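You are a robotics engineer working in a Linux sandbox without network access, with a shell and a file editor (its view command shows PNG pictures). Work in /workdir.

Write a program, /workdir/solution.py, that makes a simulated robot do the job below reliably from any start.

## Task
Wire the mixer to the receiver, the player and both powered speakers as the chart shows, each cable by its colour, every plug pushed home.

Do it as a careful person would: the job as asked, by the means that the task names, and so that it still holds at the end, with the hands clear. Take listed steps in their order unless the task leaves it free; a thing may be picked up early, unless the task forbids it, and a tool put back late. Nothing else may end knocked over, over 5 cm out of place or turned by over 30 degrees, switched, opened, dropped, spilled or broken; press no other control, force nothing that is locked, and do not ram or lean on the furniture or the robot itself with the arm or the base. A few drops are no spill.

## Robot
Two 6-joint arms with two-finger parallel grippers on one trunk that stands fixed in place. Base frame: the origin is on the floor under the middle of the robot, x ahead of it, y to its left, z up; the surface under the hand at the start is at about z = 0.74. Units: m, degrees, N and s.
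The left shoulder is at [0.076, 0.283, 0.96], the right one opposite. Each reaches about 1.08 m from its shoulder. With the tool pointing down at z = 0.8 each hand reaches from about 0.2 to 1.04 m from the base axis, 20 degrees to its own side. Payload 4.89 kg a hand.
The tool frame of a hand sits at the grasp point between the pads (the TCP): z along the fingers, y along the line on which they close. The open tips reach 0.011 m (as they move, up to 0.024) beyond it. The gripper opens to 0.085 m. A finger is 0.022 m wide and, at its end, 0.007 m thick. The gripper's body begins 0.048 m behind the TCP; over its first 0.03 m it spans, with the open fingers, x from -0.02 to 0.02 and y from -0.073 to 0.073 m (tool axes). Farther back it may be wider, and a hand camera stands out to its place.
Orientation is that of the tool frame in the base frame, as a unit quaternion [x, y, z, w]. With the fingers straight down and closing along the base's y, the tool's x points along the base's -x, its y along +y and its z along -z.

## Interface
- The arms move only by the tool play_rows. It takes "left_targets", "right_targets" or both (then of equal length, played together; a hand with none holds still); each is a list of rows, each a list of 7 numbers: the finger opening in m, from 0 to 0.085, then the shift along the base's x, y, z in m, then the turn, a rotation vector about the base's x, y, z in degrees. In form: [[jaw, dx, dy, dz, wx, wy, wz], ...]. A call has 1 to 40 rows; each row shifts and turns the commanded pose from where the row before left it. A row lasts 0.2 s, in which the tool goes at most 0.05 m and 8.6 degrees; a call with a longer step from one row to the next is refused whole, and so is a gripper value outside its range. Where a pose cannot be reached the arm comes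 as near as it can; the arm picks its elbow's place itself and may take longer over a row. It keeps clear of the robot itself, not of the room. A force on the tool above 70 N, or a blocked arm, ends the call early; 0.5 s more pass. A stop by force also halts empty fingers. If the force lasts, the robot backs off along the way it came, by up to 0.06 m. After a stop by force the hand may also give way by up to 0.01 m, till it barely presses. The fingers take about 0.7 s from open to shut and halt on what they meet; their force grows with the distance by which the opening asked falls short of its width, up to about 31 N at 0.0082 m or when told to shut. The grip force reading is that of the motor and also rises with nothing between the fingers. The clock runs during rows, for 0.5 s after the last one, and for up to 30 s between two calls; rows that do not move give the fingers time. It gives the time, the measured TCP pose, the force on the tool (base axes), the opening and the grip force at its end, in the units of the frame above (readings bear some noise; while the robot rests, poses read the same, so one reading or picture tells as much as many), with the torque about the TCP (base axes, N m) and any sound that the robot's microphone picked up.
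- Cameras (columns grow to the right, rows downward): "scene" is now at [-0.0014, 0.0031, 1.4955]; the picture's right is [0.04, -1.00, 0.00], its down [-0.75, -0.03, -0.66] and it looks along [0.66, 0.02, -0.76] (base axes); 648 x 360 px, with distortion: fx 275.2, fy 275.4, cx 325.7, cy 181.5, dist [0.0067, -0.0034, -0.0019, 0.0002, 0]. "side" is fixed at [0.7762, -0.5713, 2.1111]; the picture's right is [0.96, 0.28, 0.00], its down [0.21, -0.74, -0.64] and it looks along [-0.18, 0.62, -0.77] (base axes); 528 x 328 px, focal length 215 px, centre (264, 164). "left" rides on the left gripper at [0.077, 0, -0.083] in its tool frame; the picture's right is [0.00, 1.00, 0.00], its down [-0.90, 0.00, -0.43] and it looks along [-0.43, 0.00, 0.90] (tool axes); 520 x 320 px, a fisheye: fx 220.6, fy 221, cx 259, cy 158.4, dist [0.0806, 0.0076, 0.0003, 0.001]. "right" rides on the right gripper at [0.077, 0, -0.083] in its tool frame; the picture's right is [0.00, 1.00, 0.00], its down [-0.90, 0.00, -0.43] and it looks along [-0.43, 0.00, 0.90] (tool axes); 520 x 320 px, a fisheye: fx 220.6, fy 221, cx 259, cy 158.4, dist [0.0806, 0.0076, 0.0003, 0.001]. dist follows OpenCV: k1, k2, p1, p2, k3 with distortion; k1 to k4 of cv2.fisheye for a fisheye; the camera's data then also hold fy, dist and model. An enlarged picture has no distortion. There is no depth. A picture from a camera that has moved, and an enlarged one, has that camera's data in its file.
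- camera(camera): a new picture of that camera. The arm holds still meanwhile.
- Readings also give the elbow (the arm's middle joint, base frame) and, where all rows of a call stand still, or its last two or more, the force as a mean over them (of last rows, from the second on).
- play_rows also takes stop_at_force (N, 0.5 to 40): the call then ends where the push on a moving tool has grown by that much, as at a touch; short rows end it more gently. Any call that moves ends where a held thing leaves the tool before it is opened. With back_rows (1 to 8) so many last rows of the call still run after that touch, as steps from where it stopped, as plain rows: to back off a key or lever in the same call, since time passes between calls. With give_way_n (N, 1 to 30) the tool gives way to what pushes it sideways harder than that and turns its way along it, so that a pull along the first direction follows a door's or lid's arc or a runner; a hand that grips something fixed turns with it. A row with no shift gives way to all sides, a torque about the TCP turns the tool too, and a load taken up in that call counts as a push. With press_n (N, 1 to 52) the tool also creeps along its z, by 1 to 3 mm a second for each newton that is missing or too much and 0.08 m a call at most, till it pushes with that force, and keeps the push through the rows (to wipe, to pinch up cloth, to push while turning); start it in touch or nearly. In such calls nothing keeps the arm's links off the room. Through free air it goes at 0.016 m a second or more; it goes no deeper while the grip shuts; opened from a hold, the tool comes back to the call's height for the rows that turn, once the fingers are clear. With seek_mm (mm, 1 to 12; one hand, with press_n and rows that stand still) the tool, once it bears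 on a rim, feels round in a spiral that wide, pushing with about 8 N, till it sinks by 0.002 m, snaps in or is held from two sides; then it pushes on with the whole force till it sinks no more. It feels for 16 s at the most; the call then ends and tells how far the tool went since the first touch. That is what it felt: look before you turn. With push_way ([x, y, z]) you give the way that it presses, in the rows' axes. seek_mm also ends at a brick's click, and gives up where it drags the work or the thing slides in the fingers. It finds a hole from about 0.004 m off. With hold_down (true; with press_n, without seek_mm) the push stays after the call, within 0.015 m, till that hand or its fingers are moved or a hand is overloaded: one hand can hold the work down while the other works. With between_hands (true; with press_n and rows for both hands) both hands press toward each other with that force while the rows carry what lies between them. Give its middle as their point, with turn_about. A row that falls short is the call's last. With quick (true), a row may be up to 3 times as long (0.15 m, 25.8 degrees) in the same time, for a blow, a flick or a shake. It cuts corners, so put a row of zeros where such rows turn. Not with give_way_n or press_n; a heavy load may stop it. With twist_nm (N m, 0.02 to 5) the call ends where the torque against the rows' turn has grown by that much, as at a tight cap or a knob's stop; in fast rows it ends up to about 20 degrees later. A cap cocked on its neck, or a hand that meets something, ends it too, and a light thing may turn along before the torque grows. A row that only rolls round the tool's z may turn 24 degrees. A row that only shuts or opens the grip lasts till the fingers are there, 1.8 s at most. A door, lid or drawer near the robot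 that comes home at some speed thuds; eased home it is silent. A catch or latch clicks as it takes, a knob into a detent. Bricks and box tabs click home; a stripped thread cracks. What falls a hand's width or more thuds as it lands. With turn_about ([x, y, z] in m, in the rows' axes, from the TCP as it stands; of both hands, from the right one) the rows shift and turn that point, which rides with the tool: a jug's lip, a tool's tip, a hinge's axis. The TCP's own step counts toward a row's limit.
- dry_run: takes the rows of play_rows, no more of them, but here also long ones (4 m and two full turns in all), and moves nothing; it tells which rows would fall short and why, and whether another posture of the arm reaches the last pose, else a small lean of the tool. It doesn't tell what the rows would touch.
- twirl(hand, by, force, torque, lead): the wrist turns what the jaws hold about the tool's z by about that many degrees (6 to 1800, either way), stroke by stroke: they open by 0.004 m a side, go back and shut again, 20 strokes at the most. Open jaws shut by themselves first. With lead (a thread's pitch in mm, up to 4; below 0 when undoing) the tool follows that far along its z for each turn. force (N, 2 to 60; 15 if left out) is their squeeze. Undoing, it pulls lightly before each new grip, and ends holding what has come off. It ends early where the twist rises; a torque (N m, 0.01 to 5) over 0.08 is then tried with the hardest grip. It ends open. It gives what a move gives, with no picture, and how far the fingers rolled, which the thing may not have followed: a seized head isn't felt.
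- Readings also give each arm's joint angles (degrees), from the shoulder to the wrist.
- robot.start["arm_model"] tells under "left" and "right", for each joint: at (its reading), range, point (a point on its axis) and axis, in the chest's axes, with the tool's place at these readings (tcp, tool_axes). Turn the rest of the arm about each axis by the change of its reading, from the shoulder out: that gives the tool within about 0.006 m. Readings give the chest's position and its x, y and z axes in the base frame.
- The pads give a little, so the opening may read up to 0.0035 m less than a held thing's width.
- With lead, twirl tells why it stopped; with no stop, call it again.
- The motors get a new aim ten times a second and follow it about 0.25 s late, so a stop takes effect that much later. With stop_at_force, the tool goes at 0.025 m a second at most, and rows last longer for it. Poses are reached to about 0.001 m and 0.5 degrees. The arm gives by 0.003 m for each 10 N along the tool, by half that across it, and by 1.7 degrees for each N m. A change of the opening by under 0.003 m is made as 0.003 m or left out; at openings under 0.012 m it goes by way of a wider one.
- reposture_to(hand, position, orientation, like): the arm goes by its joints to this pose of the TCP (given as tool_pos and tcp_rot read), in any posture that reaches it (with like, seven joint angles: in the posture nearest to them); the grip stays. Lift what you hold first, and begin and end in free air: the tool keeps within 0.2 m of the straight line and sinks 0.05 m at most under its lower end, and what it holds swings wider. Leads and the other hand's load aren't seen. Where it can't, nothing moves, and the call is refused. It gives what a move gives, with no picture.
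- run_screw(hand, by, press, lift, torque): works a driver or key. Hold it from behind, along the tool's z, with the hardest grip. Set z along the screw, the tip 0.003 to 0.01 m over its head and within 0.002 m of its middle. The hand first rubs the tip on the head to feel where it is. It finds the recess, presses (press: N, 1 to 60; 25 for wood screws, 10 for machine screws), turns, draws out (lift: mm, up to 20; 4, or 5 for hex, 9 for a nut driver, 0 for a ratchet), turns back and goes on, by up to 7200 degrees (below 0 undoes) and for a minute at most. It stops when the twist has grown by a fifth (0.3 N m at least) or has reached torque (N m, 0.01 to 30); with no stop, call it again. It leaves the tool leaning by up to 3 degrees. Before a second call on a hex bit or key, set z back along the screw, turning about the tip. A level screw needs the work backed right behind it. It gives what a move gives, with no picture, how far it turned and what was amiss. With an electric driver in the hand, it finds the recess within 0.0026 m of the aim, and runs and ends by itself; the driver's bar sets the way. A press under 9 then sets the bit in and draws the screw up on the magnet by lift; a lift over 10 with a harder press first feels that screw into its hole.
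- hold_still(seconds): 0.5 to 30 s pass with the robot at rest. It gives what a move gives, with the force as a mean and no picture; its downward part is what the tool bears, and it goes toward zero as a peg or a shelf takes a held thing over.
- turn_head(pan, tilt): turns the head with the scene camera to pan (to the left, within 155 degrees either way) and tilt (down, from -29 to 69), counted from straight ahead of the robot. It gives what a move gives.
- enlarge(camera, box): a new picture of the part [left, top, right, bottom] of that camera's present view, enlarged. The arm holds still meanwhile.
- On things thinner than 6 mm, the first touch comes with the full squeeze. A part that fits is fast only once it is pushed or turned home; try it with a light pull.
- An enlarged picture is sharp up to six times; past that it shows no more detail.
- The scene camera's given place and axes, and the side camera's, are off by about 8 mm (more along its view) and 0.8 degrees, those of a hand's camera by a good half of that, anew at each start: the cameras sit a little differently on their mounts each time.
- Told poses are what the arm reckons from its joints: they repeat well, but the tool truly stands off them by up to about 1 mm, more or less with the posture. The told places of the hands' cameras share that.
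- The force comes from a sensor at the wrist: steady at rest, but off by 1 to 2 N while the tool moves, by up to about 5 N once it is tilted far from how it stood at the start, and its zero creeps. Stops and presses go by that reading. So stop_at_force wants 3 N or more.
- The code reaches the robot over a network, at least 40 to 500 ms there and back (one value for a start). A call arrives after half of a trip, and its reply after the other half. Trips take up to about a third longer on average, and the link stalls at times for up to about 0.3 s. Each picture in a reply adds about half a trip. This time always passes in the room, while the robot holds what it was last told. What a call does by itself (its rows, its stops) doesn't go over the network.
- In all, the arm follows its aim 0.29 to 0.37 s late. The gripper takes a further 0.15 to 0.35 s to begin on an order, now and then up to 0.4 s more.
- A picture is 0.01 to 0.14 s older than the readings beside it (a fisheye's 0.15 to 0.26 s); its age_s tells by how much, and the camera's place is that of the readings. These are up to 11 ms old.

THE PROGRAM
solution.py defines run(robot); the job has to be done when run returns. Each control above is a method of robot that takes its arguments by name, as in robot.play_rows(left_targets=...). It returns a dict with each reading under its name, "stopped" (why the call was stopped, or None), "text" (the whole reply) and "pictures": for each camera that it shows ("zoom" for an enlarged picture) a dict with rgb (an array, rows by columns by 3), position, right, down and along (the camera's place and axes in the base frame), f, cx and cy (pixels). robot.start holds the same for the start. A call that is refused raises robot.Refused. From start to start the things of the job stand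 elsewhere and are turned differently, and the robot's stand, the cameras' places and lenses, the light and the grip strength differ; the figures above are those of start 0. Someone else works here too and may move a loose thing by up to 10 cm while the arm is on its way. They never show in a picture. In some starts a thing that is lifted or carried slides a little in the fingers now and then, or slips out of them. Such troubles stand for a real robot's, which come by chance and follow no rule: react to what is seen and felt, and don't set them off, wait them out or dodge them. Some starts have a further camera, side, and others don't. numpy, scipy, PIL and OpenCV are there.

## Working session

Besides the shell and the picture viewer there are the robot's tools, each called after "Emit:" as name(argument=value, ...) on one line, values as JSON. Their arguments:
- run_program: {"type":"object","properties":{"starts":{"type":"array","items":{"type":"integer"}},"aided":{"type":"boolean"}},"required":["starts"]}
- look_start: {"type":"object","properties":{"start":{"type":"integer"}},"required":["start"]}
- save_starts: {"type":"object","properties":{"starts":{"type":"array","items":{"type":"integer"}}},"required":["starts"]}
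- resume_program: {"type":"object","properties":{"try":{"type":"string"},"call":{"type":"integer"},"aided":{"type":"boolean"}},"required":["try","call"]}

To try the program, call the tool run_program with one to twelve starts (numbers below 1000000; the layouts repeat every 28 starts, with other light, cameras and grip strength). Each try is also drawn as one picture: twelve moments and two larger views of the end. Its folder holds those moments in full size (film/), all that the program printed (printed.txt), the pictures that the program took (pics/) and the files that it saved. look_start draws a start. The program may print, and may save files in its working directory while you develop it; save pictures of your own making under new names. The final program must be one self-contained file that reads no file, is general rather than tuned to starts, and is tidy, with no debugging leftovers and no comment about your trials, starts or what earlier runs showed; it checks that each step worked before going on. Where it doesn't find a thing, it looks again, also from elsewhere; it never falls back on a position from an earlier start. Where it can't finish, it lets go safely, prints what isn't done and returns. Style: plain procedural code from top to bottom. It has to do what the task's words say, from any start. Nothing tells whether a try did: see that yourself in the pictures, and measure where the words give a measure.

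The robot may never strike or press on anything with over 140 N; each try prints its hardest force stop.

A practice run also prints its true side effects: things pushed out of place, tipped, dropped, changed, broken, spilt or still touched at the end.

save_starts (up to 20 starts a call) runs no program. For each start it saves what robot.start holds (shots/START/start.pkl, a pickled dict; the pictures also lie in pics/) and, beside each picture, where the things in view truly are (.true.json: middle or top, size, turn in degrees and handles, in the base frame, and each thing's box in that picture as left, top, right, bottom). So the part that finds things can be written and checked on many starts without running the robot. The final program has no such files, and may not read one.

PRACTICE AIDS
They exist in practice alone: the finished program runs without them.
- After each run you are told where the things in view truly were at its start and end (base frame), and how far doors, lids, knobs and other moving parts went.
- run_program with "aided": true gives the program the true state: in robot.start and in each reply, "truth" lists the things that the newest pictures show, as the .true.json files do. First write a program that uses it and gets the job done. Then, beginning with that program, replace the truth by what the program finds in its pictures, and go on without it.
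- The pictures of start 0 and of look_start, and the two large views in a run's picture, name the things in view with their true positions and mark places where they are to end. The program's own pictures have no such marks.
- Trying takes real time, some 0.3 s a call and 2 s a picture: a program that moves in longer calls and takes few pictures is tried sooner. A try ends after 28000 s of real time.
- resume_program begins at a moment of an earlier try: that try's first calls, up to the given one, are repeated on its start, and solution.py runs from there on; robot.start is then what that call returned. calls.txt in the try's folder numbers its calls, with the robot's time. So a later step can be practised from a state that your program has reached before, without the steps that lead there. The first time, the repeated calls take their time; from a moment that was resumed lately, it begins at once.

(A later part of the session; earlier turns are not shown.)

Emit:
run_program(starts=[1,3,5,7,0,4], aided=true)

```text
start 1: the program ran to its end; ended at 1303 s after 439 calls; force stops 0; side effects: none; picture: runs/010_start1/film.png
truly, at the start (base frame, m): white cable middle [0.522, -0.34, 0.743]; white female plug middle [0.531, -0.177, 0.749], turned 162.0 degrees; white male plug middle [0.572, -0.185, 0.749], turned 0.0 degrees; orange cable middle [0.643, -0.216, 0.743]; orange female plug middle [0.714, -0.091, 0.749], turned 139.0 degrees; orange male plug middle [0.747, -0.117, 0.749], turned -28.0 degrees; yellow cable middle [0.645, 0.355, 0.743]; yellow female plug middle [0.662, 0.228, 0.749], turned 51.0 degrees; yellow male plug middle [0.702, 0.24, 0.749], turned 154.0 degrees; green cable middle [0.807, 0.28, 0.743]; green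 female plug middle [0.772, 0.168, 0.749], turned -8.0 degrees; green male plug middle [0.81, 0.149, 0.749], turned -7.0 degrees; purple cable middle [0.49, 0.368, 0.743]; purple jack plug middle [0.513, 0.232, 0.747], turned 41.0 degrees; purple jack plug middle [0.552, 0.245, 0.747], turned -177.0 degrees; demo mixer right output middle [0.627, -0.07, 0.78], slid to -0.0 (shut 0.0, open 0.0)
truly, at the end (base frame, m): white cable middle [0.787, 0.179, 0.769]; white female plug middle [0.708, -0.008, 0.754], turned -15.0 degrees; white male plug middle [0.73, 0.379, 0.75], turned -164.0 degrees; orange cable middle [0.697, -0.167, 0.81]; orange female plug middle [0.627, -0.069, 0.8], turned -179.0 degrees; orange male plug middle [0.816, -0.294, 0.845], turned -91.0 degrees; yellow cable middle [0.765, 0.154, 0.778]; yellow female plug middle [0.761, 0.078, 0.798], turned 88.0 degrees; yellow male plug middle [0.812, 0.336, 0.749], turned 163.0 degrees; green cable middle [0.731, 0.065, 0.811]; green female plug middle [0.761, 0.026, 0.8], turned -80.0 degrees; green male plug middle [0.628, 0.091, 0.801], turned -8.0 degrees; purple cable middle [0.681, 0.118, 0.774]; purple jack plug middle [0.532, 0.172, 0.747], turned 85.0 degrees; purple jack plug middle [0.627, 0.05, 0.791], turned -166.0 degrees
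truly, parts that move: demo mixer right output slides from 0 (shut) to 0 (open) mm: -0 at the start, -0 to -0 on the way, -0 at the end; demo mixer channel one socket slides from 0 (shut) to 0 (open) mm: -0 at the start, -0 to -0 on the way, -0 at the end; right demo speaker input slides from 0 (shut) to 0 (open) mm: 0 at the start, 0 to 0 on the way, 0 at the end; right demo speaker link output slides from 0 (shut) to 0 (open) mm: 0 at the start, 0 to 0 on the way, 0 at the end; demo mixer left output slides from 0 (shut) to 0 (open) mm: -0 at the start, -0 to -0 on the way, -0 at the end; demo mixer channel two socket slides from 0 (shut) to 0 (open) mm: -0 at the start, -0 to -0 on the way, -0 at the end; receiver output a slides from 0 (shut) to 0 (open) mm: 0 at the start, 0 to 0 on the way, -0 at the end; left demo speaker link output slides from 0 (shut) to 0 (open) mm: 0 at the start, 0 to 0 on the way, 0 at the end
Not done: ['LINE OUT', 'MIC 1', 'OUT L', 'left INPUT']
REAL {'play_rows': (288, 2030), 'enlarge': (151, 297)} 2642 cpu 277

start 3: the program ran to its end; ended at 1252 s after 437 calls; force stops 0; side effects: none; picture: runs/010_start3/film.png
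truly, at the start (base frame, m): white cable middle [0.549, -0.316, 0.743]; white female plug middle [0.502, -0.16, 0.749], turned -178.0 degrees; white male plug middle [0.542, -0.153, 0.749], turned 16.0 degrees; orange cable middle [0.69, -0.347, 0.743]; orange female plug middle [0.643, -0.212, 0.749], turned -173.0 degrees; orange male plug middle [0.684, -0.204, 0.749], turned 22.0 degrees; yellow cable middle [0.636, 0.341, 0.743]; yellow female plug middle [0.611, 0.215, 0.749], turned 30.0 degrees; yellow male plug middle [0.653, 0.214, 0.749], turned 143.0 degrees; green cable middle [0.753, 0.279, 0.743]; green female plug middle [0.709, 0.168, 0.749], turned -9.0 degrees; green male plug middle [0.746, 0.148, 0.749], turned 0.0 degrees; purple cable middle [0.531, 0.389, 0.743]; purple jack plug middle [0.487, 0.259, 0.747], turned 8.0 degrees; purple jack plug middle [0.528, 0.251, 0.747], turned 155.0 degrees; left demo speaker input middle [0.786, 0.355, 0.845], slid to 0.0 (shut 0.0, open 0.0)
truly, at the end (base frame, m): white cable middle [0.606, 0.236, 0.765]; white female plug middle [0.554, -0.013, 0.795], turned 128.0 degrees; white male plug middle [0.685, 0.363, 0.751], turned 166.0 degrees; orange cable middle [0.683, -0.186, 0.899]; orange female plug middle [0.578, -0.071, 0.8], turned 48.0 degrees; orange male plug middle [0.766, -0.295, 0.846], turned -98.0 degrees; yellow cable middle [0.658, 0.064, 0.864]; yellow female plug middle [0.711, 0.077, 0.798], turned 90.0 degrees; yellow male plug middle [0.579, 0.129, 0.801], turned -93.0 degrees; green cable middle [0.673, 0.048, 0.844]; green female plug middle [0.711, 0.028, 0.798], turned 89.0 degrees; green male plug middle [0.645, 0.144, 0.753], turned -172.0 degrees; purple cable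 middle [0.642, 0.008, 0.808]; purple jack plug middle [0.72, -0.053, 0.852], turned -57.0 degrees; purple jack plug middle [0.577, 0.05, 0.791], turned -32.0 degrees
truly, parts that move: left demo speaker input slides from 0 (shut) to 0 (open) mm: 0 at the start, 0 to 0 on the way, 0 at the end; demo mixer channel one socket slides from 0 (shut) to 0 (open) mm: -0 at the start, -0 to -0 on the way, -0 at the end; right demo speaker input slides from 0 (shut) to 0 (open) mm: 0 at the start, 0 to 0 on the way, 0 at the end; right demo speaker link output slides from 0 (shut) to 0 (open) mm: 0 at the start, 0 to 0 on the way, 0 at the end; demo mixer left output slides from 0 (shut) to 0 (open) mm: -0 at the start, -0 to -0 on the way, -0 at the end; demo mixer channel two socket slides from 0 (shut) to 0 (open) mm: -0 at the start, -0 to -0 on the way, -0 at the end; receiver output a slides from 0 (shut) to 0 (open) mm: 0 at the start, 0 to 0 on the way, -0 at the end; left demo speaker link output slides from 0 (shut) to 0 (open) mm: 0 at the start, 0 to 0 on the way, -0 at the end
Not done: ['MIC 2', 'OUT L', 'left INPUT']
REAL {'play_rows': (292, 2050), 'enlarge': (145, 293)} 2587 cpu 205

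start 5: the program ran to its end; ended at 1179 s after 431 calls; force stops 1, the hardest at 104 N; side effects: none; picture: runs/010_start5/film.png
truly, at the start (base frame, m): white cable middle [0.612, -0.315, 0.743]; white female plug middle [0.533, -0.172, 0.749], turned -166.0 degrees; white male plug middle [0.571, -0.157, 0.749], turned 28.0 degrees; orange cable middle [0.742, -0.284, 0.743]; orange female plug middle [0.691, -0.155, 0.749], turned -163.0 degrees; orange male plug middle [0.728, -0.139, 0.749], turned 113.0 degrees; yellow cable middle [0.622, 0.428, 0.743]; yellow female plug middle [0.596, 0.303, 0.749], turned 30.0 degrees; yellow male plug middle [0.638, 0.301, 0.749], turned 142.0 degrees; green cable middle [0.744, 0.323, 0.743]; green female plug middle [0.701, 0.203, 0.749], turned 5.0 degrees; green male plug middle [0.742, 0.194, 0.749], turned 132.0 degrees; purple cable middle [0.502, 0.443, 0.743]; purple jack plug middle [0.478, 0.307, 0.747], turned 17.0 degrees; purple jack plug middle [0.52, 0.306, 0.747], turned 164.0 degrees; demo mixer right output middle [0.577, -0.02, 0.78], slid to -0.0 (shut 0.0, open 0.0)
truly, at the end (base frame, m): white cable middle [0.698, 0.207, 0.834]; white female plug middle [0.577, 0.022, 0.801], turned 29.0 degrees; white male plug middle [0.766, 0.406, 0.845], turned -92.0 degrees; orange cable middle [0.649, -0.176, 0.863]; orange female plug middle [0.578, -0.021, 0.801], turned 30.0 degrees; orange male plug middle [0.765, -0.245, 0.843], turned 86.0 degrees; yellow cable middle [0.682, 0.17, 0.784]; yellow female plug middle [0.711, 0.128, 0.798], turned 88.0 degrees; yellow male plug middle [0.538, 0.217, 0.749], turned -101.0 degrees; green cable middle [0.671,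 0.118, 0.845]; green female plug middle [0.711, 0.077, 0.798], turned 90.0 degrees; green male plug middle [0.577, 0.14, 0.8], turned -23.0 degrees; purple cable middle [0.639, 0.062, 0.814]; purple jack plug middle [0.72, -0.003, 0.852], turned -38.0 degrees; purple jack plug middle [0.577, 0.1, 0.791], turned -5.0 degrees
truly, parts that move: demo mixer right output slides from 0 (shut) to 0 (open) mm: -0 at the start, -0 to -0 on the way, 0 at the end; demo mixer channel one socket slides from 0 (shut) to 0 (open) mm: -0 at the start, -0 to -0 on the way, -0 at the end; right demo speaker input slides from 0 (shut) to 0 (open) mm: 0 at the start, 0 to 0 on the way, 0 at the end; right demo speaker link output slides from 0 (shut) to 0 (open) mm: 0 at the start, 0 to 0 on the way, 0 at the end; demo mixer left output slides from 0 (shut) to 0 (open) mm: -0 at the start, -0 to -0 on the way, -0 at the end; demo mixer channel two socket slides from 0 (shut) to 0 (open) mm: -0 at the start, -0 to -0 on the way, -0 at the end; left demo speaker link output slides from 0 (shut) to 0 (open) mm: 0 at the start, 0 to 0 on the way, -0 at the end; left demo speaker input slides from 0 (shut) to 0 (open) mm: 0 at the start, 0 to 0 on the way, 0 at the end
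Not done: ['MIC 1']
REAL {'play_rows': (288, 1961), 'enlarge': (143, 265)} 2477 cpu 204

start 7: the program ran to its end; ended at 1373 s after 496 calls; force stops 0; side effects: none; picture: runs/010_start7/film.png
truly, at the start (base frame, m): white cable middle [0.591, -0.301, 0.743]; white female plug middle [0.567, -0.14, 0.749], turned 174.0 degrees; white male plug middle [0.608, -0.139, 0.749], turned 8.0 degrees; orange cable middle [0.787, -0.256, 0.743]; orange female plug middle [0.792, -0.113, 0.749], turned 166.0 degrees; orange male plug middle [0.832, -0.12, 0.749], turned 1.0 degrees; yellow cable middle [0.681, 0.418, 0.743]; yellow female plug middle [0.653, 0.293, 0.749], turned 29.0 degrees; yellow male plug middle [0.695, 0.291, 0.749], turned 142.0 degrees; green cable middle [0.796, 0.35, 0.743]; green female plug middle [0.792, 0.226, 0.749], turned 15.0 degrees; green male plug middle [0.835, 0.225, 0.749], turned 23.0 degrees; purple cable middle [0.513, 0.425, 0.743]; purple jack plug middle [0.522, 0.288, 0.747], turned 31.0 degrees; purple jack plug middle [0.563, 0.297, 0.747], turned 178.0 degrees; left demo speaker input middle [0.836, 0.405, 0.845], slid to 0.0 (shut 0.0, open 0.0)
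truly, at the end (base frame, m): white cable middle [0.536, 0.15, 0.784]; white female plug middle [0.492, 0.26, 0.75], turned 102.0 degrees; white male plug middle [0.489, 0.222, 0.749], turned 124.0 degrees; orange cable middle [0.69, -0.126, 0.805]; orange female plug middle [0.627, -0.019, 0.8], turned 136.0 degrees; orange male plug middle [0.816, -0.244, 0.846], turned -109.0 degrees; yellow cable middle [0.727, 0.159, 0.807]; yellow female plug middle [0.761, 0.128, 0.8], turned -89.0 degrees; yellow male plug middle [0.628, 0.18, 0.8], turned -166.0 degrees; green cable middle [0.725, 0.117, 0.807]; green female plug middle [0.761, 0.077, 0.797], turned -93.0 degrees; green male plug middle [0.629, 0.14, 0.8], turned -143.0 degrees; purple cable middle [0.674, 0.137, 0.803]; purple jack plug middle [0.755, 0.045, 0.752], turned -99.0 degrees; purple jack plug middle [0.627, 0.1, 0.791], turned 174.0 degrees
truly, parts that move: left demo speaker input slides from 0 (shut) to 0 (open) mm: 0 at the start, 0 to 0 on the way, 0 at the end; demo mixer right output slides from 0 (shut) to 0 (open) mm: -0 at the start, -0 to -0 on the way, -0 at the end; demo mixer channel one socket slides from 0 (shut) to 0 (open) mm: -0 at the start, -0 to -0 on the way, -0 at the end; right demo speaker input slides from 0 (shut) to 0 (open) mm: 0 at the start, 0 to 0 on the way, 0 at the end; right demo speaker link output slides from 0 (shut) to 0 (open) mm: 0 at the start, 0 to 0 on the way, 0 at the end; demo mixer left output slides from 0 (shut) to 0 (open) mm: -0 at the start, -0 to -0 on the way, -0 at the end; receiver output a slides from 0 (shut) to 0 (open) mm: 0 at the start, 0 to 0 on the way, 0 at the end; left demo speaker link output slides from 0 (shut) to 0 (open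) mm: 0 at the start, 0 to 0 on the way, 0 at the end
Not done: ['LINE OUT', 'OUT L', 'left INPUT']
REAL {'play_rows': (328, 2444), 'enlarge': (168, 297)} 3015 cpu 250

start 0: the program ran to its end; ended at 1554 s after 538 calls; force stops 0; side effects: none; picture: runs/010_start0/film.png
truly, at the start (base frame, m): white cable middle [0.714, -0.254, 0.743]; white female plug middle [0.66, -0.1, 0.749], turned -175.0 degrees; white male plug middle [0.701, -0.092, 0.749], turned 19.0 degrees; orange cable middle [0.743, -0.336, 0.744]; orange female plug middle [0.7, -0.208, 0.749], turned -169.0 degrees; orange male plug middle [0.737, -0.191, 0.749], turned 148.0 degrees; yellow cable middle [0.653, 0.36, 0.743]; yellow female plug middle [0.617, 0.237, 0.749], turned 25.0 degrees; yellow male plug middle [0.658, 0.231, 0.749], turned 137.0 degrees; green cable middle [0.76, 0.305, 0.743]; green female plug middle [0.74, 0.198, 0.749], turned -9.0 degrees; green male plug middle [0.777, 0.177, 0.749], turned 9.0 degrees; purple cable middle [0.559, 0.379, 0.743]; purple jack plug middle [0.518, 0.248, 0.747], turned 9.0 degrees; purple jack plug middle [0.559, 0.241, 0.747], turned 156.0 degrees; demo mixer right output middle [0.577, -0.07, 0.78], slid to -0.0 (shut 0.0, open 0.0)
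truly, at the end (base frame, m): white cable middle [0.674, 0.249, 0.759]; white female plug middle [0.543, 0.09, 0.796], turned 164.0 degrees; white male plug middle [0.68, 0.362, 0.75], turned 97.0 degrees; orange cable middle [0.601, -0.228, 0.813]; orange female plug middle [0.577, -0.072, 0.803], turned 0.0 degrees; orange male plug middle [0.766, -0.295, 0.845], turned -89.0 degrees; yellow cable middle [0.624, 0.05, 0.864]; yellow female plug middle [0.711, 0.076, 0.798], turned 95.0 degrees; yellow male plug middle [0.577, 0.13, 0.8], turned 164.0 degrees; green cable middle [0.664, 0.084, 0.789]; green female plug middle [0.711, 0.027, 0.801], turned 53.0 degrees; green male plug middle [0.577, 0.091, 0.8], turned 164.0 degrees; purple cable middle [0.645, -0.027, 0.777]; purple jack plug middle [0.627, 0.128, 0.747], turned 179.0 degrees; purple jack plug middle [0.72, -0.053, 0.852], turned 88.0 degrees
truly, parts that move: demo mixer right output slides from 0 (shut) to 0 (open) mm: -0 at the start, -0 to 0.1 on the way, 0 at the end; demo mixer channel one socket slides from 0 (shut) to 0 (open) mm: -0 at the start, -0 to -0 on the way, -0 at the end; right demo speaker input slides from 0 (shut) to 0 (open) mm: 0 at the start, 0 to 0 on the way, 0 at the end; right demo speaker link output slides from 0 (shut) to 0 (open) mm: 0 at the start, 0 to 0 on the way, 0 at the end; demo mixer left output slides from 0 (shut) to 0 (open) mm: -0 at the start, -0 to -0 on the way, -0 at the end; demo mixer channel two socket slides from 0 (shut) to 0 (open) mm: -0 at the start, -0 to -0 on the way, -0 at the end; receiver output a slides from 0 (shut) to 0 (open) mm: 0 at the start, 0 to 0 on the way, 0 at the end; left demo speaker link output slides from 0 (shut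) to 0 (open) mm: 0 at the start, 0 to 0 on the way, -0 at the end
Not done: ['LINE 3', 'OUT L', 'left INPUT']
REAL {'play_rows': (359, 2349), 'enlarge': (179, 359)} 2999 cpu 245

start 4: the program ran to its end; ended at 1288 s after 450 calls; force stops 1, the hardest at 70 N; side effects: none; picture: runs/010_start4/film.png
truly, at the start (base frame, m): white cable middle [0.674, -0.211, 0.745]; white female plug middle [0.637, -0.053, 0.749], turned -3.0 degrees; white male plug middle [0.683, -0.048, 0.75], turned -1.0 degrees; orange cable middle [0.715, -0.064, 0.743]; orange female plug middle [0.765, 0.07, 0.749], turned 145.0 degrees; orange male plug middle [0.801, 0.05, 0.749], turned -21.0 degrees; yellow cable middle [0.766, 0.448, 0.743]; yellow female plug middle [0.711, 0.331, 0.749], turned 17.0 degrees; yellow male plug middle [0.752, 0.32, 0.749], turned 129.0 degrees; green cable middle [0.832, 0.399, 0.743]; green female plug middle [0.815, 0.272, 0.749], turned 47.0 degrees; green male plug middle [0.857, 0.273, 0.749], turned 151.0 degrees; purple cable middle [0.545, 0.475, 0.743]; purple jack plug middle [0.596, 0.347, 0.747], turned 153.0 degrees; purple jack plug middle [0.632, 0.368, 0.747], turned -159.0 degrees; demo mixer channel one socket middle [0.677, 0.23, 0.78], slid to -0.0 (shut 0.0, open 0.0)
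truly, at the end (base frame, m): white cable middle [0.541, 0.194, 0.773]; white female plug middle [0.64, 0.3, 0.76], turned 66.0 degrees; white male plug middle [0.587, 0.283, 0.75], turned -144.0 degrees; orange cable middle [0.715, -0.064, 0.743]; orange female plug middle [0.765, 0.07, 0.749], turned 146.0 degrees; orange male plug middle [0.802, 0.05, 0.749], turned -14.0 degrees; yellow cable middle [0.701, 0.154, 0.844]; yellow female plug middle [0.811, 0.177, 0.798], turned 91.0 degrees; yellow male plug middle [0.677, 0.23, 0.8], turned -65.0 degrees; green cable middle [0.691, 0.108, 0.805]; green female plug middle [0.811, 0.128, 0.799], turned -91.0 degrees; green male plug middle [0.677, 0.189, 0.8], turned -140.0 degrees; purple cable middle [0.779, 0.025, 0.845]; purple jack plug middle [0.771, 0.163, 0.773], turned 153.0 degrees; purple jack plug middle [0.818, 0.047, 0.852], turned 91.0 degrees
truly, parts that move: demo mixer channel one socket slides from 0 (shut) to 0 (open) mm: -0 at the start, -0 to -0 on the way, -0 at the end; demo mixer right output slides from 0 (shut) to 0 (open) mm: -0 at the start, -0 to -0 on the way, -0 at the end; demo mixer channel two socket slides from 0 (shut) to 0 (open) mm: -0 at the start, -0 to -0 on the way, -0 at the end; right demo speaker input slides from 0 (shut) to 0 (open) mm: 0 at the start, 0 to 0 on the way, 0 at the end; right demo speaker link output slides from 0 (shut) to 0 (open) mm: 0 at the start, 0 to 0 on the way, 0 at the end; demo mixer left output slides from 0 (shut) to 0 (open) mm: -0 at the start, -0 to -0 on the way, -0 at the end; receiver output a slides from 0 (shut) to 0 (open) mm: 0 at the start, 0 to 0 on the way, 0 at the end; left demo speaker link output slides from 0 (shut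) to 0 (open) mm: 0 at the start, 0 to 0 on the way, -0 at the end
Not done: ['LINE 3', 'OUT R', 'right INPUT', 'OUT L', 'left INPUT']
REAL {'play_rows': (278, 2171), 'enlarge': (172, 341)} 2846 cpu 285
```

```bash
cd /workdir && cut -c1-210 runs/010_start3/trace.txt
```

```text
[35 72s] survey [ 0.029  0.25  -0.03 ] 3 {'purple': [0.65, 0.64], 'green': [0.65, 0.64], 'yellow': [0.64, 0.63]}
[35 72s] GO purple LINE OUT left 4.4 [-0.095  0.194 -0.042] [-0.17 -0.99  0.  ] [-0.12 -0.68 -0.72] 0.027
[37 88s] check 0.66 [-0.049 -0.748  1.051]
[39 92s] reached [-0.125  0.722 -0.15 ] [-1.0, 1.1, 2.7]
[40 94s] shut 0.014 43.5 [1.2, -1.2, 2.6]
[43 108s] brought LINE OUT 1.1 [ 0.69  0.   -0.72]
[46 113s] held 2 0.49 [ 0.782 -0.128 -0.523] 0.6 0.014 [0.0, -2.1, 1.1]
[49 116s]      ! the left tool went since the first touch: [0.0198, 0.0, 0.002] | heard: snap | stopped in row 3 (left hand): it sank and bears again, or is held from two sides
[49 124s] pushed 20 [ 2.627 -0.13  -1.213] [-1.6, -3.3, 0.6]
[49 124s] SEATED LINE OUT
[57 138s] survey [ 0.068 -0.038  0.063] 3 {'green': [0.51, 0.49], 'yellow': [0.59, 0.43], 'orange': [0.61, 0.58], 'white': [0.56, 0.54]}
[63 163s] survey [0.03 0.   0.02] 3 {'purple': [0.4], 'green': [0.56, 0.52], 'yellow': [0.61, 0.41], 'orange': [0.61, 0.58], 'white': [0.5]}
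[63 163s] GO purple LINE 3 left 4.3 [ 0.016  0.228 -0.041] [-0.11  0.96 -0.25] [ 0.37  0.4  -0.84] 0.027
[65 178s] check 0.66 [ 0.73  -1.76  -4.026]
[67 183s] reached [ 0.425 -0.372  0.435] [0.4, -1.1, -0.2]
[68 185s] shut 0.014 42.5 [0.4, -1.3, -0.3]
[70 192s] brought LINE 3 1.0 [ 0.83  0.   -0.56]
[73 197s] held 2 0.52 [-0.97   0.467  2.156] 1.8 0.014 [0.4, -2.8, 0.7]
[76 200s]      ! the left tool went since the first touch: [-0.0008, 0.0005, -0.0194] | heard: snap | stopped in row 3 (left hand): it sank and bears again, or is held from two sides
[76 207s] pushed 20 [ 3.026 -0.142 -1.764] [0.3, -2.0, 1.4]
[76 207s] SEATED LINE 3
[84 226s] survey [ 0.118  0.139 -0.025] 3 {'green': [0.66, 0.58], 'yellow': [0.65, 0.64], 'orange': [0.61, 0.58], 'white': [0.5]}
[86 235s] face green [ 0.12   0.114 -0.04 ] True None
[88 237s] face green [ 0.157  0.094 -0.04 ] True None
[88 237s] GO green OUT B left 9.0 [ 0.12   0.114 -0.04 ] [-0.47 -0.88  0.  ] [ 0.02 -0.47 -0.88] 0.025
[91 249s] check 0.69 [-0.207  0.456 -1.47 ]
[93 254s] reached [ 0.089 -1.075  0.167] [-0.7, 0.2, -1.0]
[94 256s] shut 0.0172 43.0 [-0.9, -0.1, -0.7]
[97 272s] brought OUT B 1.6 [ 0.41 -0.7  -0.59]
[100 278s] held 2 0.47 [ 0.335 -0.352  0.504] 1.9 0.0172 [-0.2, -1.1, -0.4]
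[103 282s]      ! the left tool went since the first touch: [0.0189, 0.0025, 0.0029] | heard: snap | stopped in row 3 (left hand): it sank and bears again, or is held from two sides
[103 289s] pushed 20 [ 1.681 -1.659 -1.403] [-2.5, -0.7, -1.8]
[103 289s] SEATED OUT B
[111 302s] survey [0.092 0.055 0.01 ] 3 {'yellow': [0.64, 0.63], 'orange': [0.61, 0.58], 'white': [0.5]}
[117 322s] survey [0.03 0.   0.02] 3 {'yellow': [0.59, 0.52], 'orange': [0.54, 0.41], 'white': [0.45]}
[123 343s] survey [ 0.029  0.25  -0.03 ] 3 {'green': [0.52], 'yellow': [0.65, 0.64], 'orange': [0.54, 0.41], 'white': [0.45]}
[123 343s] no direct grip green inf
[129 358s] survey [0.13  0.089 0.03 ] 3 {'green': [0.42], 'yellow': [0.67, 0.67], 'orange': [0.54, 0.41], 'white': [0.45]}
[129 358s] no direct grip green inf
[136 383s] survey [0.129 0.089 0.03 ] 3 {'green': [0.48], 'yellow': [0.66, 0.66], 'orange': [0.54, 0.41], 'white': [0.45]}
[136 383s] no direct grip green inf
[136 383s] ASIDE green MIC 2 left 14.1 [ 0.174  0.092 -0.048] [-0.2   0.11 -0.97] [ 0.38 -0.73 -0.57] 0.025
[138 400s] check 0.67 [0.905 0.288 0.067]
[140 405s] reached [-0.51   2.445  0.977] [-2.7, 4.7, 3.1]
[141 407s] shut 0.0176 42.9 [-0.7, 1.2, 2.4]
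[144 416s] laid [ 0.12   0.113 -0.037] [ 0. -1.  0.]
[152 430s] survey [ 0.11   0.173 -0.028] 3 {'green': [0.63], 'yellow': [0.66, 0.64], 'orange': [0.54, 0.41], 'white': [0.45]}
[152 430s] no direct grip green inf
[152 430s] ASIDE green MIC 2 left 3.9 [ 0.09   0.143 -0.04 ] [-0.99  0.11  0.  ] [ 0.4  -0.04 -0.91] 0.032
[154 441s] check 0.42 [0.034 0.001 1.042]
[156 445s] reached [ 0.48   0.305 -0.063] [0.3, -0.7, -0.2]
[157 447s] shut 0.0188 42.7 [0.7, -0.7, 0.7]
[160 455s] laid [-0.014  0.155 -0.038] [-0.5  -0.87 -0.  ]
[168 471s] survey [ 0.061  0.185 -0.025] 3 {'green': [0.64], 'yellow': [0.55, 0.46], 'orange': [0.54, 0.41], 'white': [0.45]}
[170 480s] gender share 0.404
[170 480s] face yellow [ 0.038  0.152 -0.04 ] True female
[170 480s] GO yellow OUT A left 7.1 [ 0.038  0.152 -0.04 ] [-0.08 -1.    0.  ] [-0.03 -0.41 -0.91] 0.025
[173 490s] check 0.57 [-0.324  0.155 -0.29 ]
[175 495s] reached [0.623 0.834 2.937] [0.3, 2.0, 5.3]
[176 497s] shut 0.0168 43.0 [-0.8, 0.2, 4.6]
[179 511s] brought OUT A 2.8 [ 0.41 -0.59 -0.7 ]
[182 516s] held 2 0.37 [3.35  0.776 1.063] 1.4 0.0168 [0.1, -1.6, -0.5]
[185 521s]      ! the left tool went since the first touch: [0.0181, 0.0009, 0.0022] | heard: snap | stopped in row 3 (left hand): it sank and bears again, or is held from two sides
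[185 528s] pushed 20 [ 1.411 -2.45  -2.831] [-2.5, -0.6, -1.2]
[185 528s] SEATED OUT A
[193 541s] survey [0.062 0.089 0.01 ] 3 {'green': [0.65], 'yellow': [0.69], 'orange': [0.54, 0.41], 'white': [0.45]}
[193 541s] GO yellow MIC 1 left 8.1 [ 0.046  0.129 -0.04 ] [-0.95  0.32  0.  ] [-0.43  0.01 -0.9 ] 0.032
[196 565s] check 0.68 [-0.29  -0.141 -0.583]
[197 565s]      ! stopped in row 3 (left hand): the arm was blocked
[198 567s]      ! stopped in row 11 (left hand): the force on the tool changed by as much as was asked; the commanded pose now lies on the row's line, as far along as the tool got
[198 570s] reached [ 0.117 -0.014  4.625] [0.2, 0.4, 0.8]
[199 572s] shut 0.0168 43.0 [0.6, 2.2, 1.4]
[201 582s] brought MIC 1 1.2 [ 0.7  -0.59 -0.41]
[204 587s] held 2 0.45 [ 0.589  1.63  -2.082] 4.5 0.0164 [-0.2, -2.5, -0.4]
[207 590s]      ! the left tool went since the first touch: [-0.005, 0.0031, -0.0137] | heard: snap | stopped in row 3 (left hand): the held thing left the tool
[207 596s] pushed 20 [-2.444  2.468 -3.575] [0.1, -2.6, 1.0]
[207 596s] SEATED MIC 1
[215 614s] survey [ 0.097 -0.235 -0.027] 3 {'green': [0.65], 'orange': [0.63, 0.61], 'white': [0.56, 0.55]}
[217 624s] gender share 0.438
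[217 624s] face orange [ 0.061 -0.215 -0.04 ] True female
[217 624s] GO orange right INPUT right 4.2 [ 0.102 -0.207 -0.04 ] [-0.19  0.98  0.  ] [-0.13  0.68 -0.72] 0.032
[217 624s] pick: no travel
[223 634s] survey [ 0.092 -0.235 -0.025] 3 {'green': [0.65], 'orange': [0.6, 0.57], 'white': [0.59, 0.59]}
[223 634s] face orange [ 0.102 -0.207 -0.04 ] False None
[225 643s] gender share 0.461
[225 643s] face orange [ 0.061 -0.215 -0.04 ] True female
[225 643s] GO orange OUT R right 6.7 [ 0.061 -0.215 -0.04 ] [-0.2   0.98  0.  ] [-0.11  0.55 -0.83] 0.032
[228 653s] check 0.63 [-0.523 -0.423 -0.535]
[230 658s] reached [0.178 0.206 0.18 ] [-3.3, 0.8, 3.0]
[231 660s] shut 0.0176 43.0 [-3.4, 1.0, 3.2]
[233 668s] brought OUT R 1.6 [ 0.53  0.63 -0.56]
[236 672s] held 2 0.49 [ 0.083  0.193 -0.96 ] 0.8 0.0176 [-4.5, 1.6, 4.1]
[239 676s]      ! the right tool went since the first touch: [-0.0009, -0.0013, -0.0084] | heard: snap | stopped in row 3 (right hand): it sank and bears again, or is held from two sides
[239 681s] pushed 20 [ 0.757 -0.109  0.234] [-5.0, 2.0, 6.0]
[239 681s] SEATED OUT R
[247 697s] survey [ 0.028 -0.153  0.04 ] 3 {'green': [0.65], 'orange': [0.56], 'white': [0.59]}
[247 697s] no direct grip orange inf
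[247 697s] ASIDE orange right INPUT right 4.4 [ 0.095 -0.195 -0.043] [-0.83 -0.55 -0.11] [ 0.42  0.28 -0.86] 0.032
[249 712s] check 0.44 [-0.125  0.012  1.105]
[251 716s] reached [ 0.35  -0.275 -0.745] [-2.3, 0.9, 2.7]
[252 718s] shut 0.0183 42.9 [-2.2, 0.9, 2.9]
[255 725s] laid [ 0.067 -0.364 -0.038] [-0.5  -0.86 -0.  ]
[263 740s] survey [ 0.088 -0.312 -0.028] 3 {'green': [0.65], 'orange': [0.62], 'white': [0.53, 0.51]}
[263 740s] GO orange right INPUT right 3.9 [ 0.091 -0.363 -0.04 ] [-0.09 -1.    0.  ] [-0.06 -0.69 -0.72] 0.032
[266 758s] check 0.58 [ 0.184  0.201 -0.849]
[268 762s] reached [-0.035  0.371 -0.687] [1.0, 0.0, 0.2]
[269 764s] shut 0.0176 43.0 [1.1, 0.1, 1.9]
[272 776s] brought right INPUT 1.6 [ 0.7  -0.55 -0.46]
[275 782s] held 2 0.57 [ 0.113 -0.46   1.358] 6.5 0.0176 [-1.7, 0.8, 0.7]
[278 785s]      ! the right tool went since the first touch: [0.0059, 0.0022, 0.0005] | stopped in row 3 (right hand): it sank and bears again, or is held from two sides
[278 791s] pushed 20 [-6.97   0.569 -0.406] [-2.8, -1.0, 1.1]
[280 793s] held 1 0.57 [-1.906  0.483  5.157] 8.2 0.0176 [0.0, 0.3, 1.1]
[283 796s]      ! right hand out of reach, approached as far as the arm can: row 3 (row 3: joint 6 at its end (1 is at the shoulder); short by 0.0 m and 0.0 degrees) | the right tool went since the first touch:
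[283 814s] pushed 26 [-12.055   2.839   2.903] [-25.1, 5.3, 2.5]
[285 816s] held 1 0.44 [-1.723 -0.138  1.726] 1.8 0.0176 [0.4, -0.2, 0.3]
[288 820s]      ! right hand out of reach, approached as far as the arm can: row 3 (row 3: joint 6 at its end (1 is at the shoulder); short by 0.0 m and 0.0 degrees) | the right tool went since the first touch:
[288 838s] pushed 32 [-11.469   2.451   1.97 ] [-27.0, 7.1, 5.0]
[292 852s] laid [ 0.145 -0.313 -0.037] [ 0.87 -0.5   0.  ]
[300 865s] survey [ 0.083 -0.283 -0.028] 3 {'green': [0.65], 'orange': [0.62], 'white': [0.55, 0.51]}
[300 865s] GO orange right INPUT left 6.1 [ 0.11  -0.332 -0.04 ] [ 0.17 -0.99  0.  ] [ 0.07 -0.4  -0.91] 0.032
[304 889s] check 0.62 [-0.83  -0.662  0.185]
[306 894s] reached [-0.008  0.215 -0.363] [-0.1, 0.4, -0.7]
[307 896s] shut 0.0183 42.6 [0.1, -0.1, 1.1]
[310 912s] brought right INPUT 2.5 [ 0.41 -0.59 -0.7 ]
[313 918s] held 2 0.46 [ 0.043 -0.079  0.192] 3.7 0.0183 [-0.4, -0.9, -0.9]
[316 921s]      ! the left tool went since the first touch: [0.0156, -0.0001, 0.0021] | heard: snap | stopped in row 3 (left hand): it sank and bears again, or is held from two sides
[316 928s] pushed 20 [ 1.    -0.615  0.397] [-1.3, -0.4, -0.4]
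[316 928s] SEATED right INPUT
[324 944s] survey [-0.049 -0.186 -0.025] 3 {'green': [0.65], 'white': [0.61, 0.61]}
[326 950s] gender share 0.409
[326 950s] face white [-0.078 -0.165 -0.04 ] True female
[326 950s] GO white left INPUT right 3.6 [-0.038 -0.158 -0.04 ] [-0.15  0.99  0.  ] [-0.1   0.69 -0.72] 0.032
[328 954s] check 0.63 [-0.567  0.223  0.066]
[330 958s] reached [ 0.263 -0.188  0.613] [-4.6, 1.4, 3.6]
[331 960s] shut 0.0172 43.0 [-4.8, 1.7, 3.7]
[335 980s] brought left INPUT 1.8 [ 0.69  0.36 -0.62]
[338 984s] held 2 0.25 [ -1.764   0.517 -33.974] 70.5 0.0176 [-3.7, 1.3, 3.4]
[340 990s] laid [ 0.144  0.167 -0.038] [ 0.86 -0.5   0.  ]
[348 1003s] survey [ 0.082  0.197 -0.028] 3 {'green': [0.47]}
[354 1014s] survey [ 0.029  0.25  -0.03 ] 3 {'green': [0.56], 'white': [0.36]}
[356 1021s] face white [ 0.064  0.153 -0.032] True None
[356 1021s] GO white left INPUT left 8.6 [ 0.064  0.153 -0.032] [-0.54 -0.82  0.18] [-0.2  -0.54 -0.82] 0.032
[358 1028s] check 0.62 [-1.003 -0.437  0.227]
[360 1032s] reached [-0.052 -0.464  0.03 ] [-0.6, 0.6, -1.5]
[361 1034s] shut 0.0172 42.9 [-0.7, 0.7, -1.3]
[363 1043s] brought left INPUT 3.7 [ 0.41 -0.79 -0.46]
[366 1046s] held 2 0.25 [-0.662  0.311  0.535] 1.5 0.0172 [-1.0, -1.4, -1.0]
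[366 1046s] push: no room [-1.] [-1.]
[370 1072s] laid [ 0.143  0.354 -0.037] [ 0.87  0.5  -0.  ]
[378 1084s] survey [ 0.081  0.324 -0.027] 3 {'green': [0.56], 'white': [0.64]}
[384 1097s] survey [ 0.029  0.25  -0.03 ] 3 {'green': [0.49], 'white': [0.68]}
[386 1105s] gender share 0.006
[386 1105s] face white [ 0.11   0.359 -0.041] True male
[386 1105s] GO white left INPUT left 3.6 [ 0.11   0.359 -0.041] [ 0.08  0.99 -0.11] [ 0.05  0.61 -0.79] 0.032
[388 1113s] check 0.03 [ 1.939  0.599 -0.299]
[390 1121s] recheck 0.17 [ 2.448 -0.077  0.255]
[390 1121s] pick: not there
[396 1137s] survey [ 0.097  0.331 -0.028] 3 {'green': [0.49], 'white': [0.64]}
[402 1150s] survey [ 0.029  0.25  -0.03 ] 3 {'green': [0.52], 'white': [0.65]}
[404 1158s] gender share 0.006
[404 1158s] face white [ 0.111  0.359 -0.04 ] True male
[404 1158s] GO white left INPUT left 5.6 [ 0.111  0.359 -0.04 ] [ 0.11  0.98 -0.13] [ 0.16  0.27 -0.95] 0.032
[406 1162s] check 0.11 [ 0.393  0.476 -0.076]
[407 1162s]      ! right hand out of reach, approached as far as the arm can: row 2 (row 2: the arm would meet the robot's body; short by 0.007 m and 2.0 degrees)
[409 1169s] recheck 0.26 [ 0.613  0.106 -0.868]
[409 1169s] pick: not there
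[415 1179s] survey [ 0.098  0.331 -0.027] 3 {'green': [0.52], 'white': [0.61]}
[421 1192s] survey [ 0.029  0.25  -0.03 ] 3 {'green': [0.55], 'white': [0.64]}
[423 1198s] gender share 0.005
[423 1198s] face white [ 0.111  0.359 -0.042] True male
[423 1198s] GO white left INPUT left 5.9 [ 0.111  0.359 -0.042] [ 0.12  0.98 -0.17] [ 0.07  0.56 -0.83] 0.032
[426 1210s] check 0.03 [0.129 0.683 0.39 ]
[427 1210s]      ! right hand out of reach, approached as far as the arm can: row 31 (row 31: the arm would meet the robot's body; short by 0.011 m and 2.0 degrees)
[429 1222s] recheck 0.19 [ 1.152 -0.164  0.529]
[429 1222s] pick: not there
[435 1234s] survey [0.04 0.   0.04] 3 {'green': [0.56], 'white': [0.64]}
```

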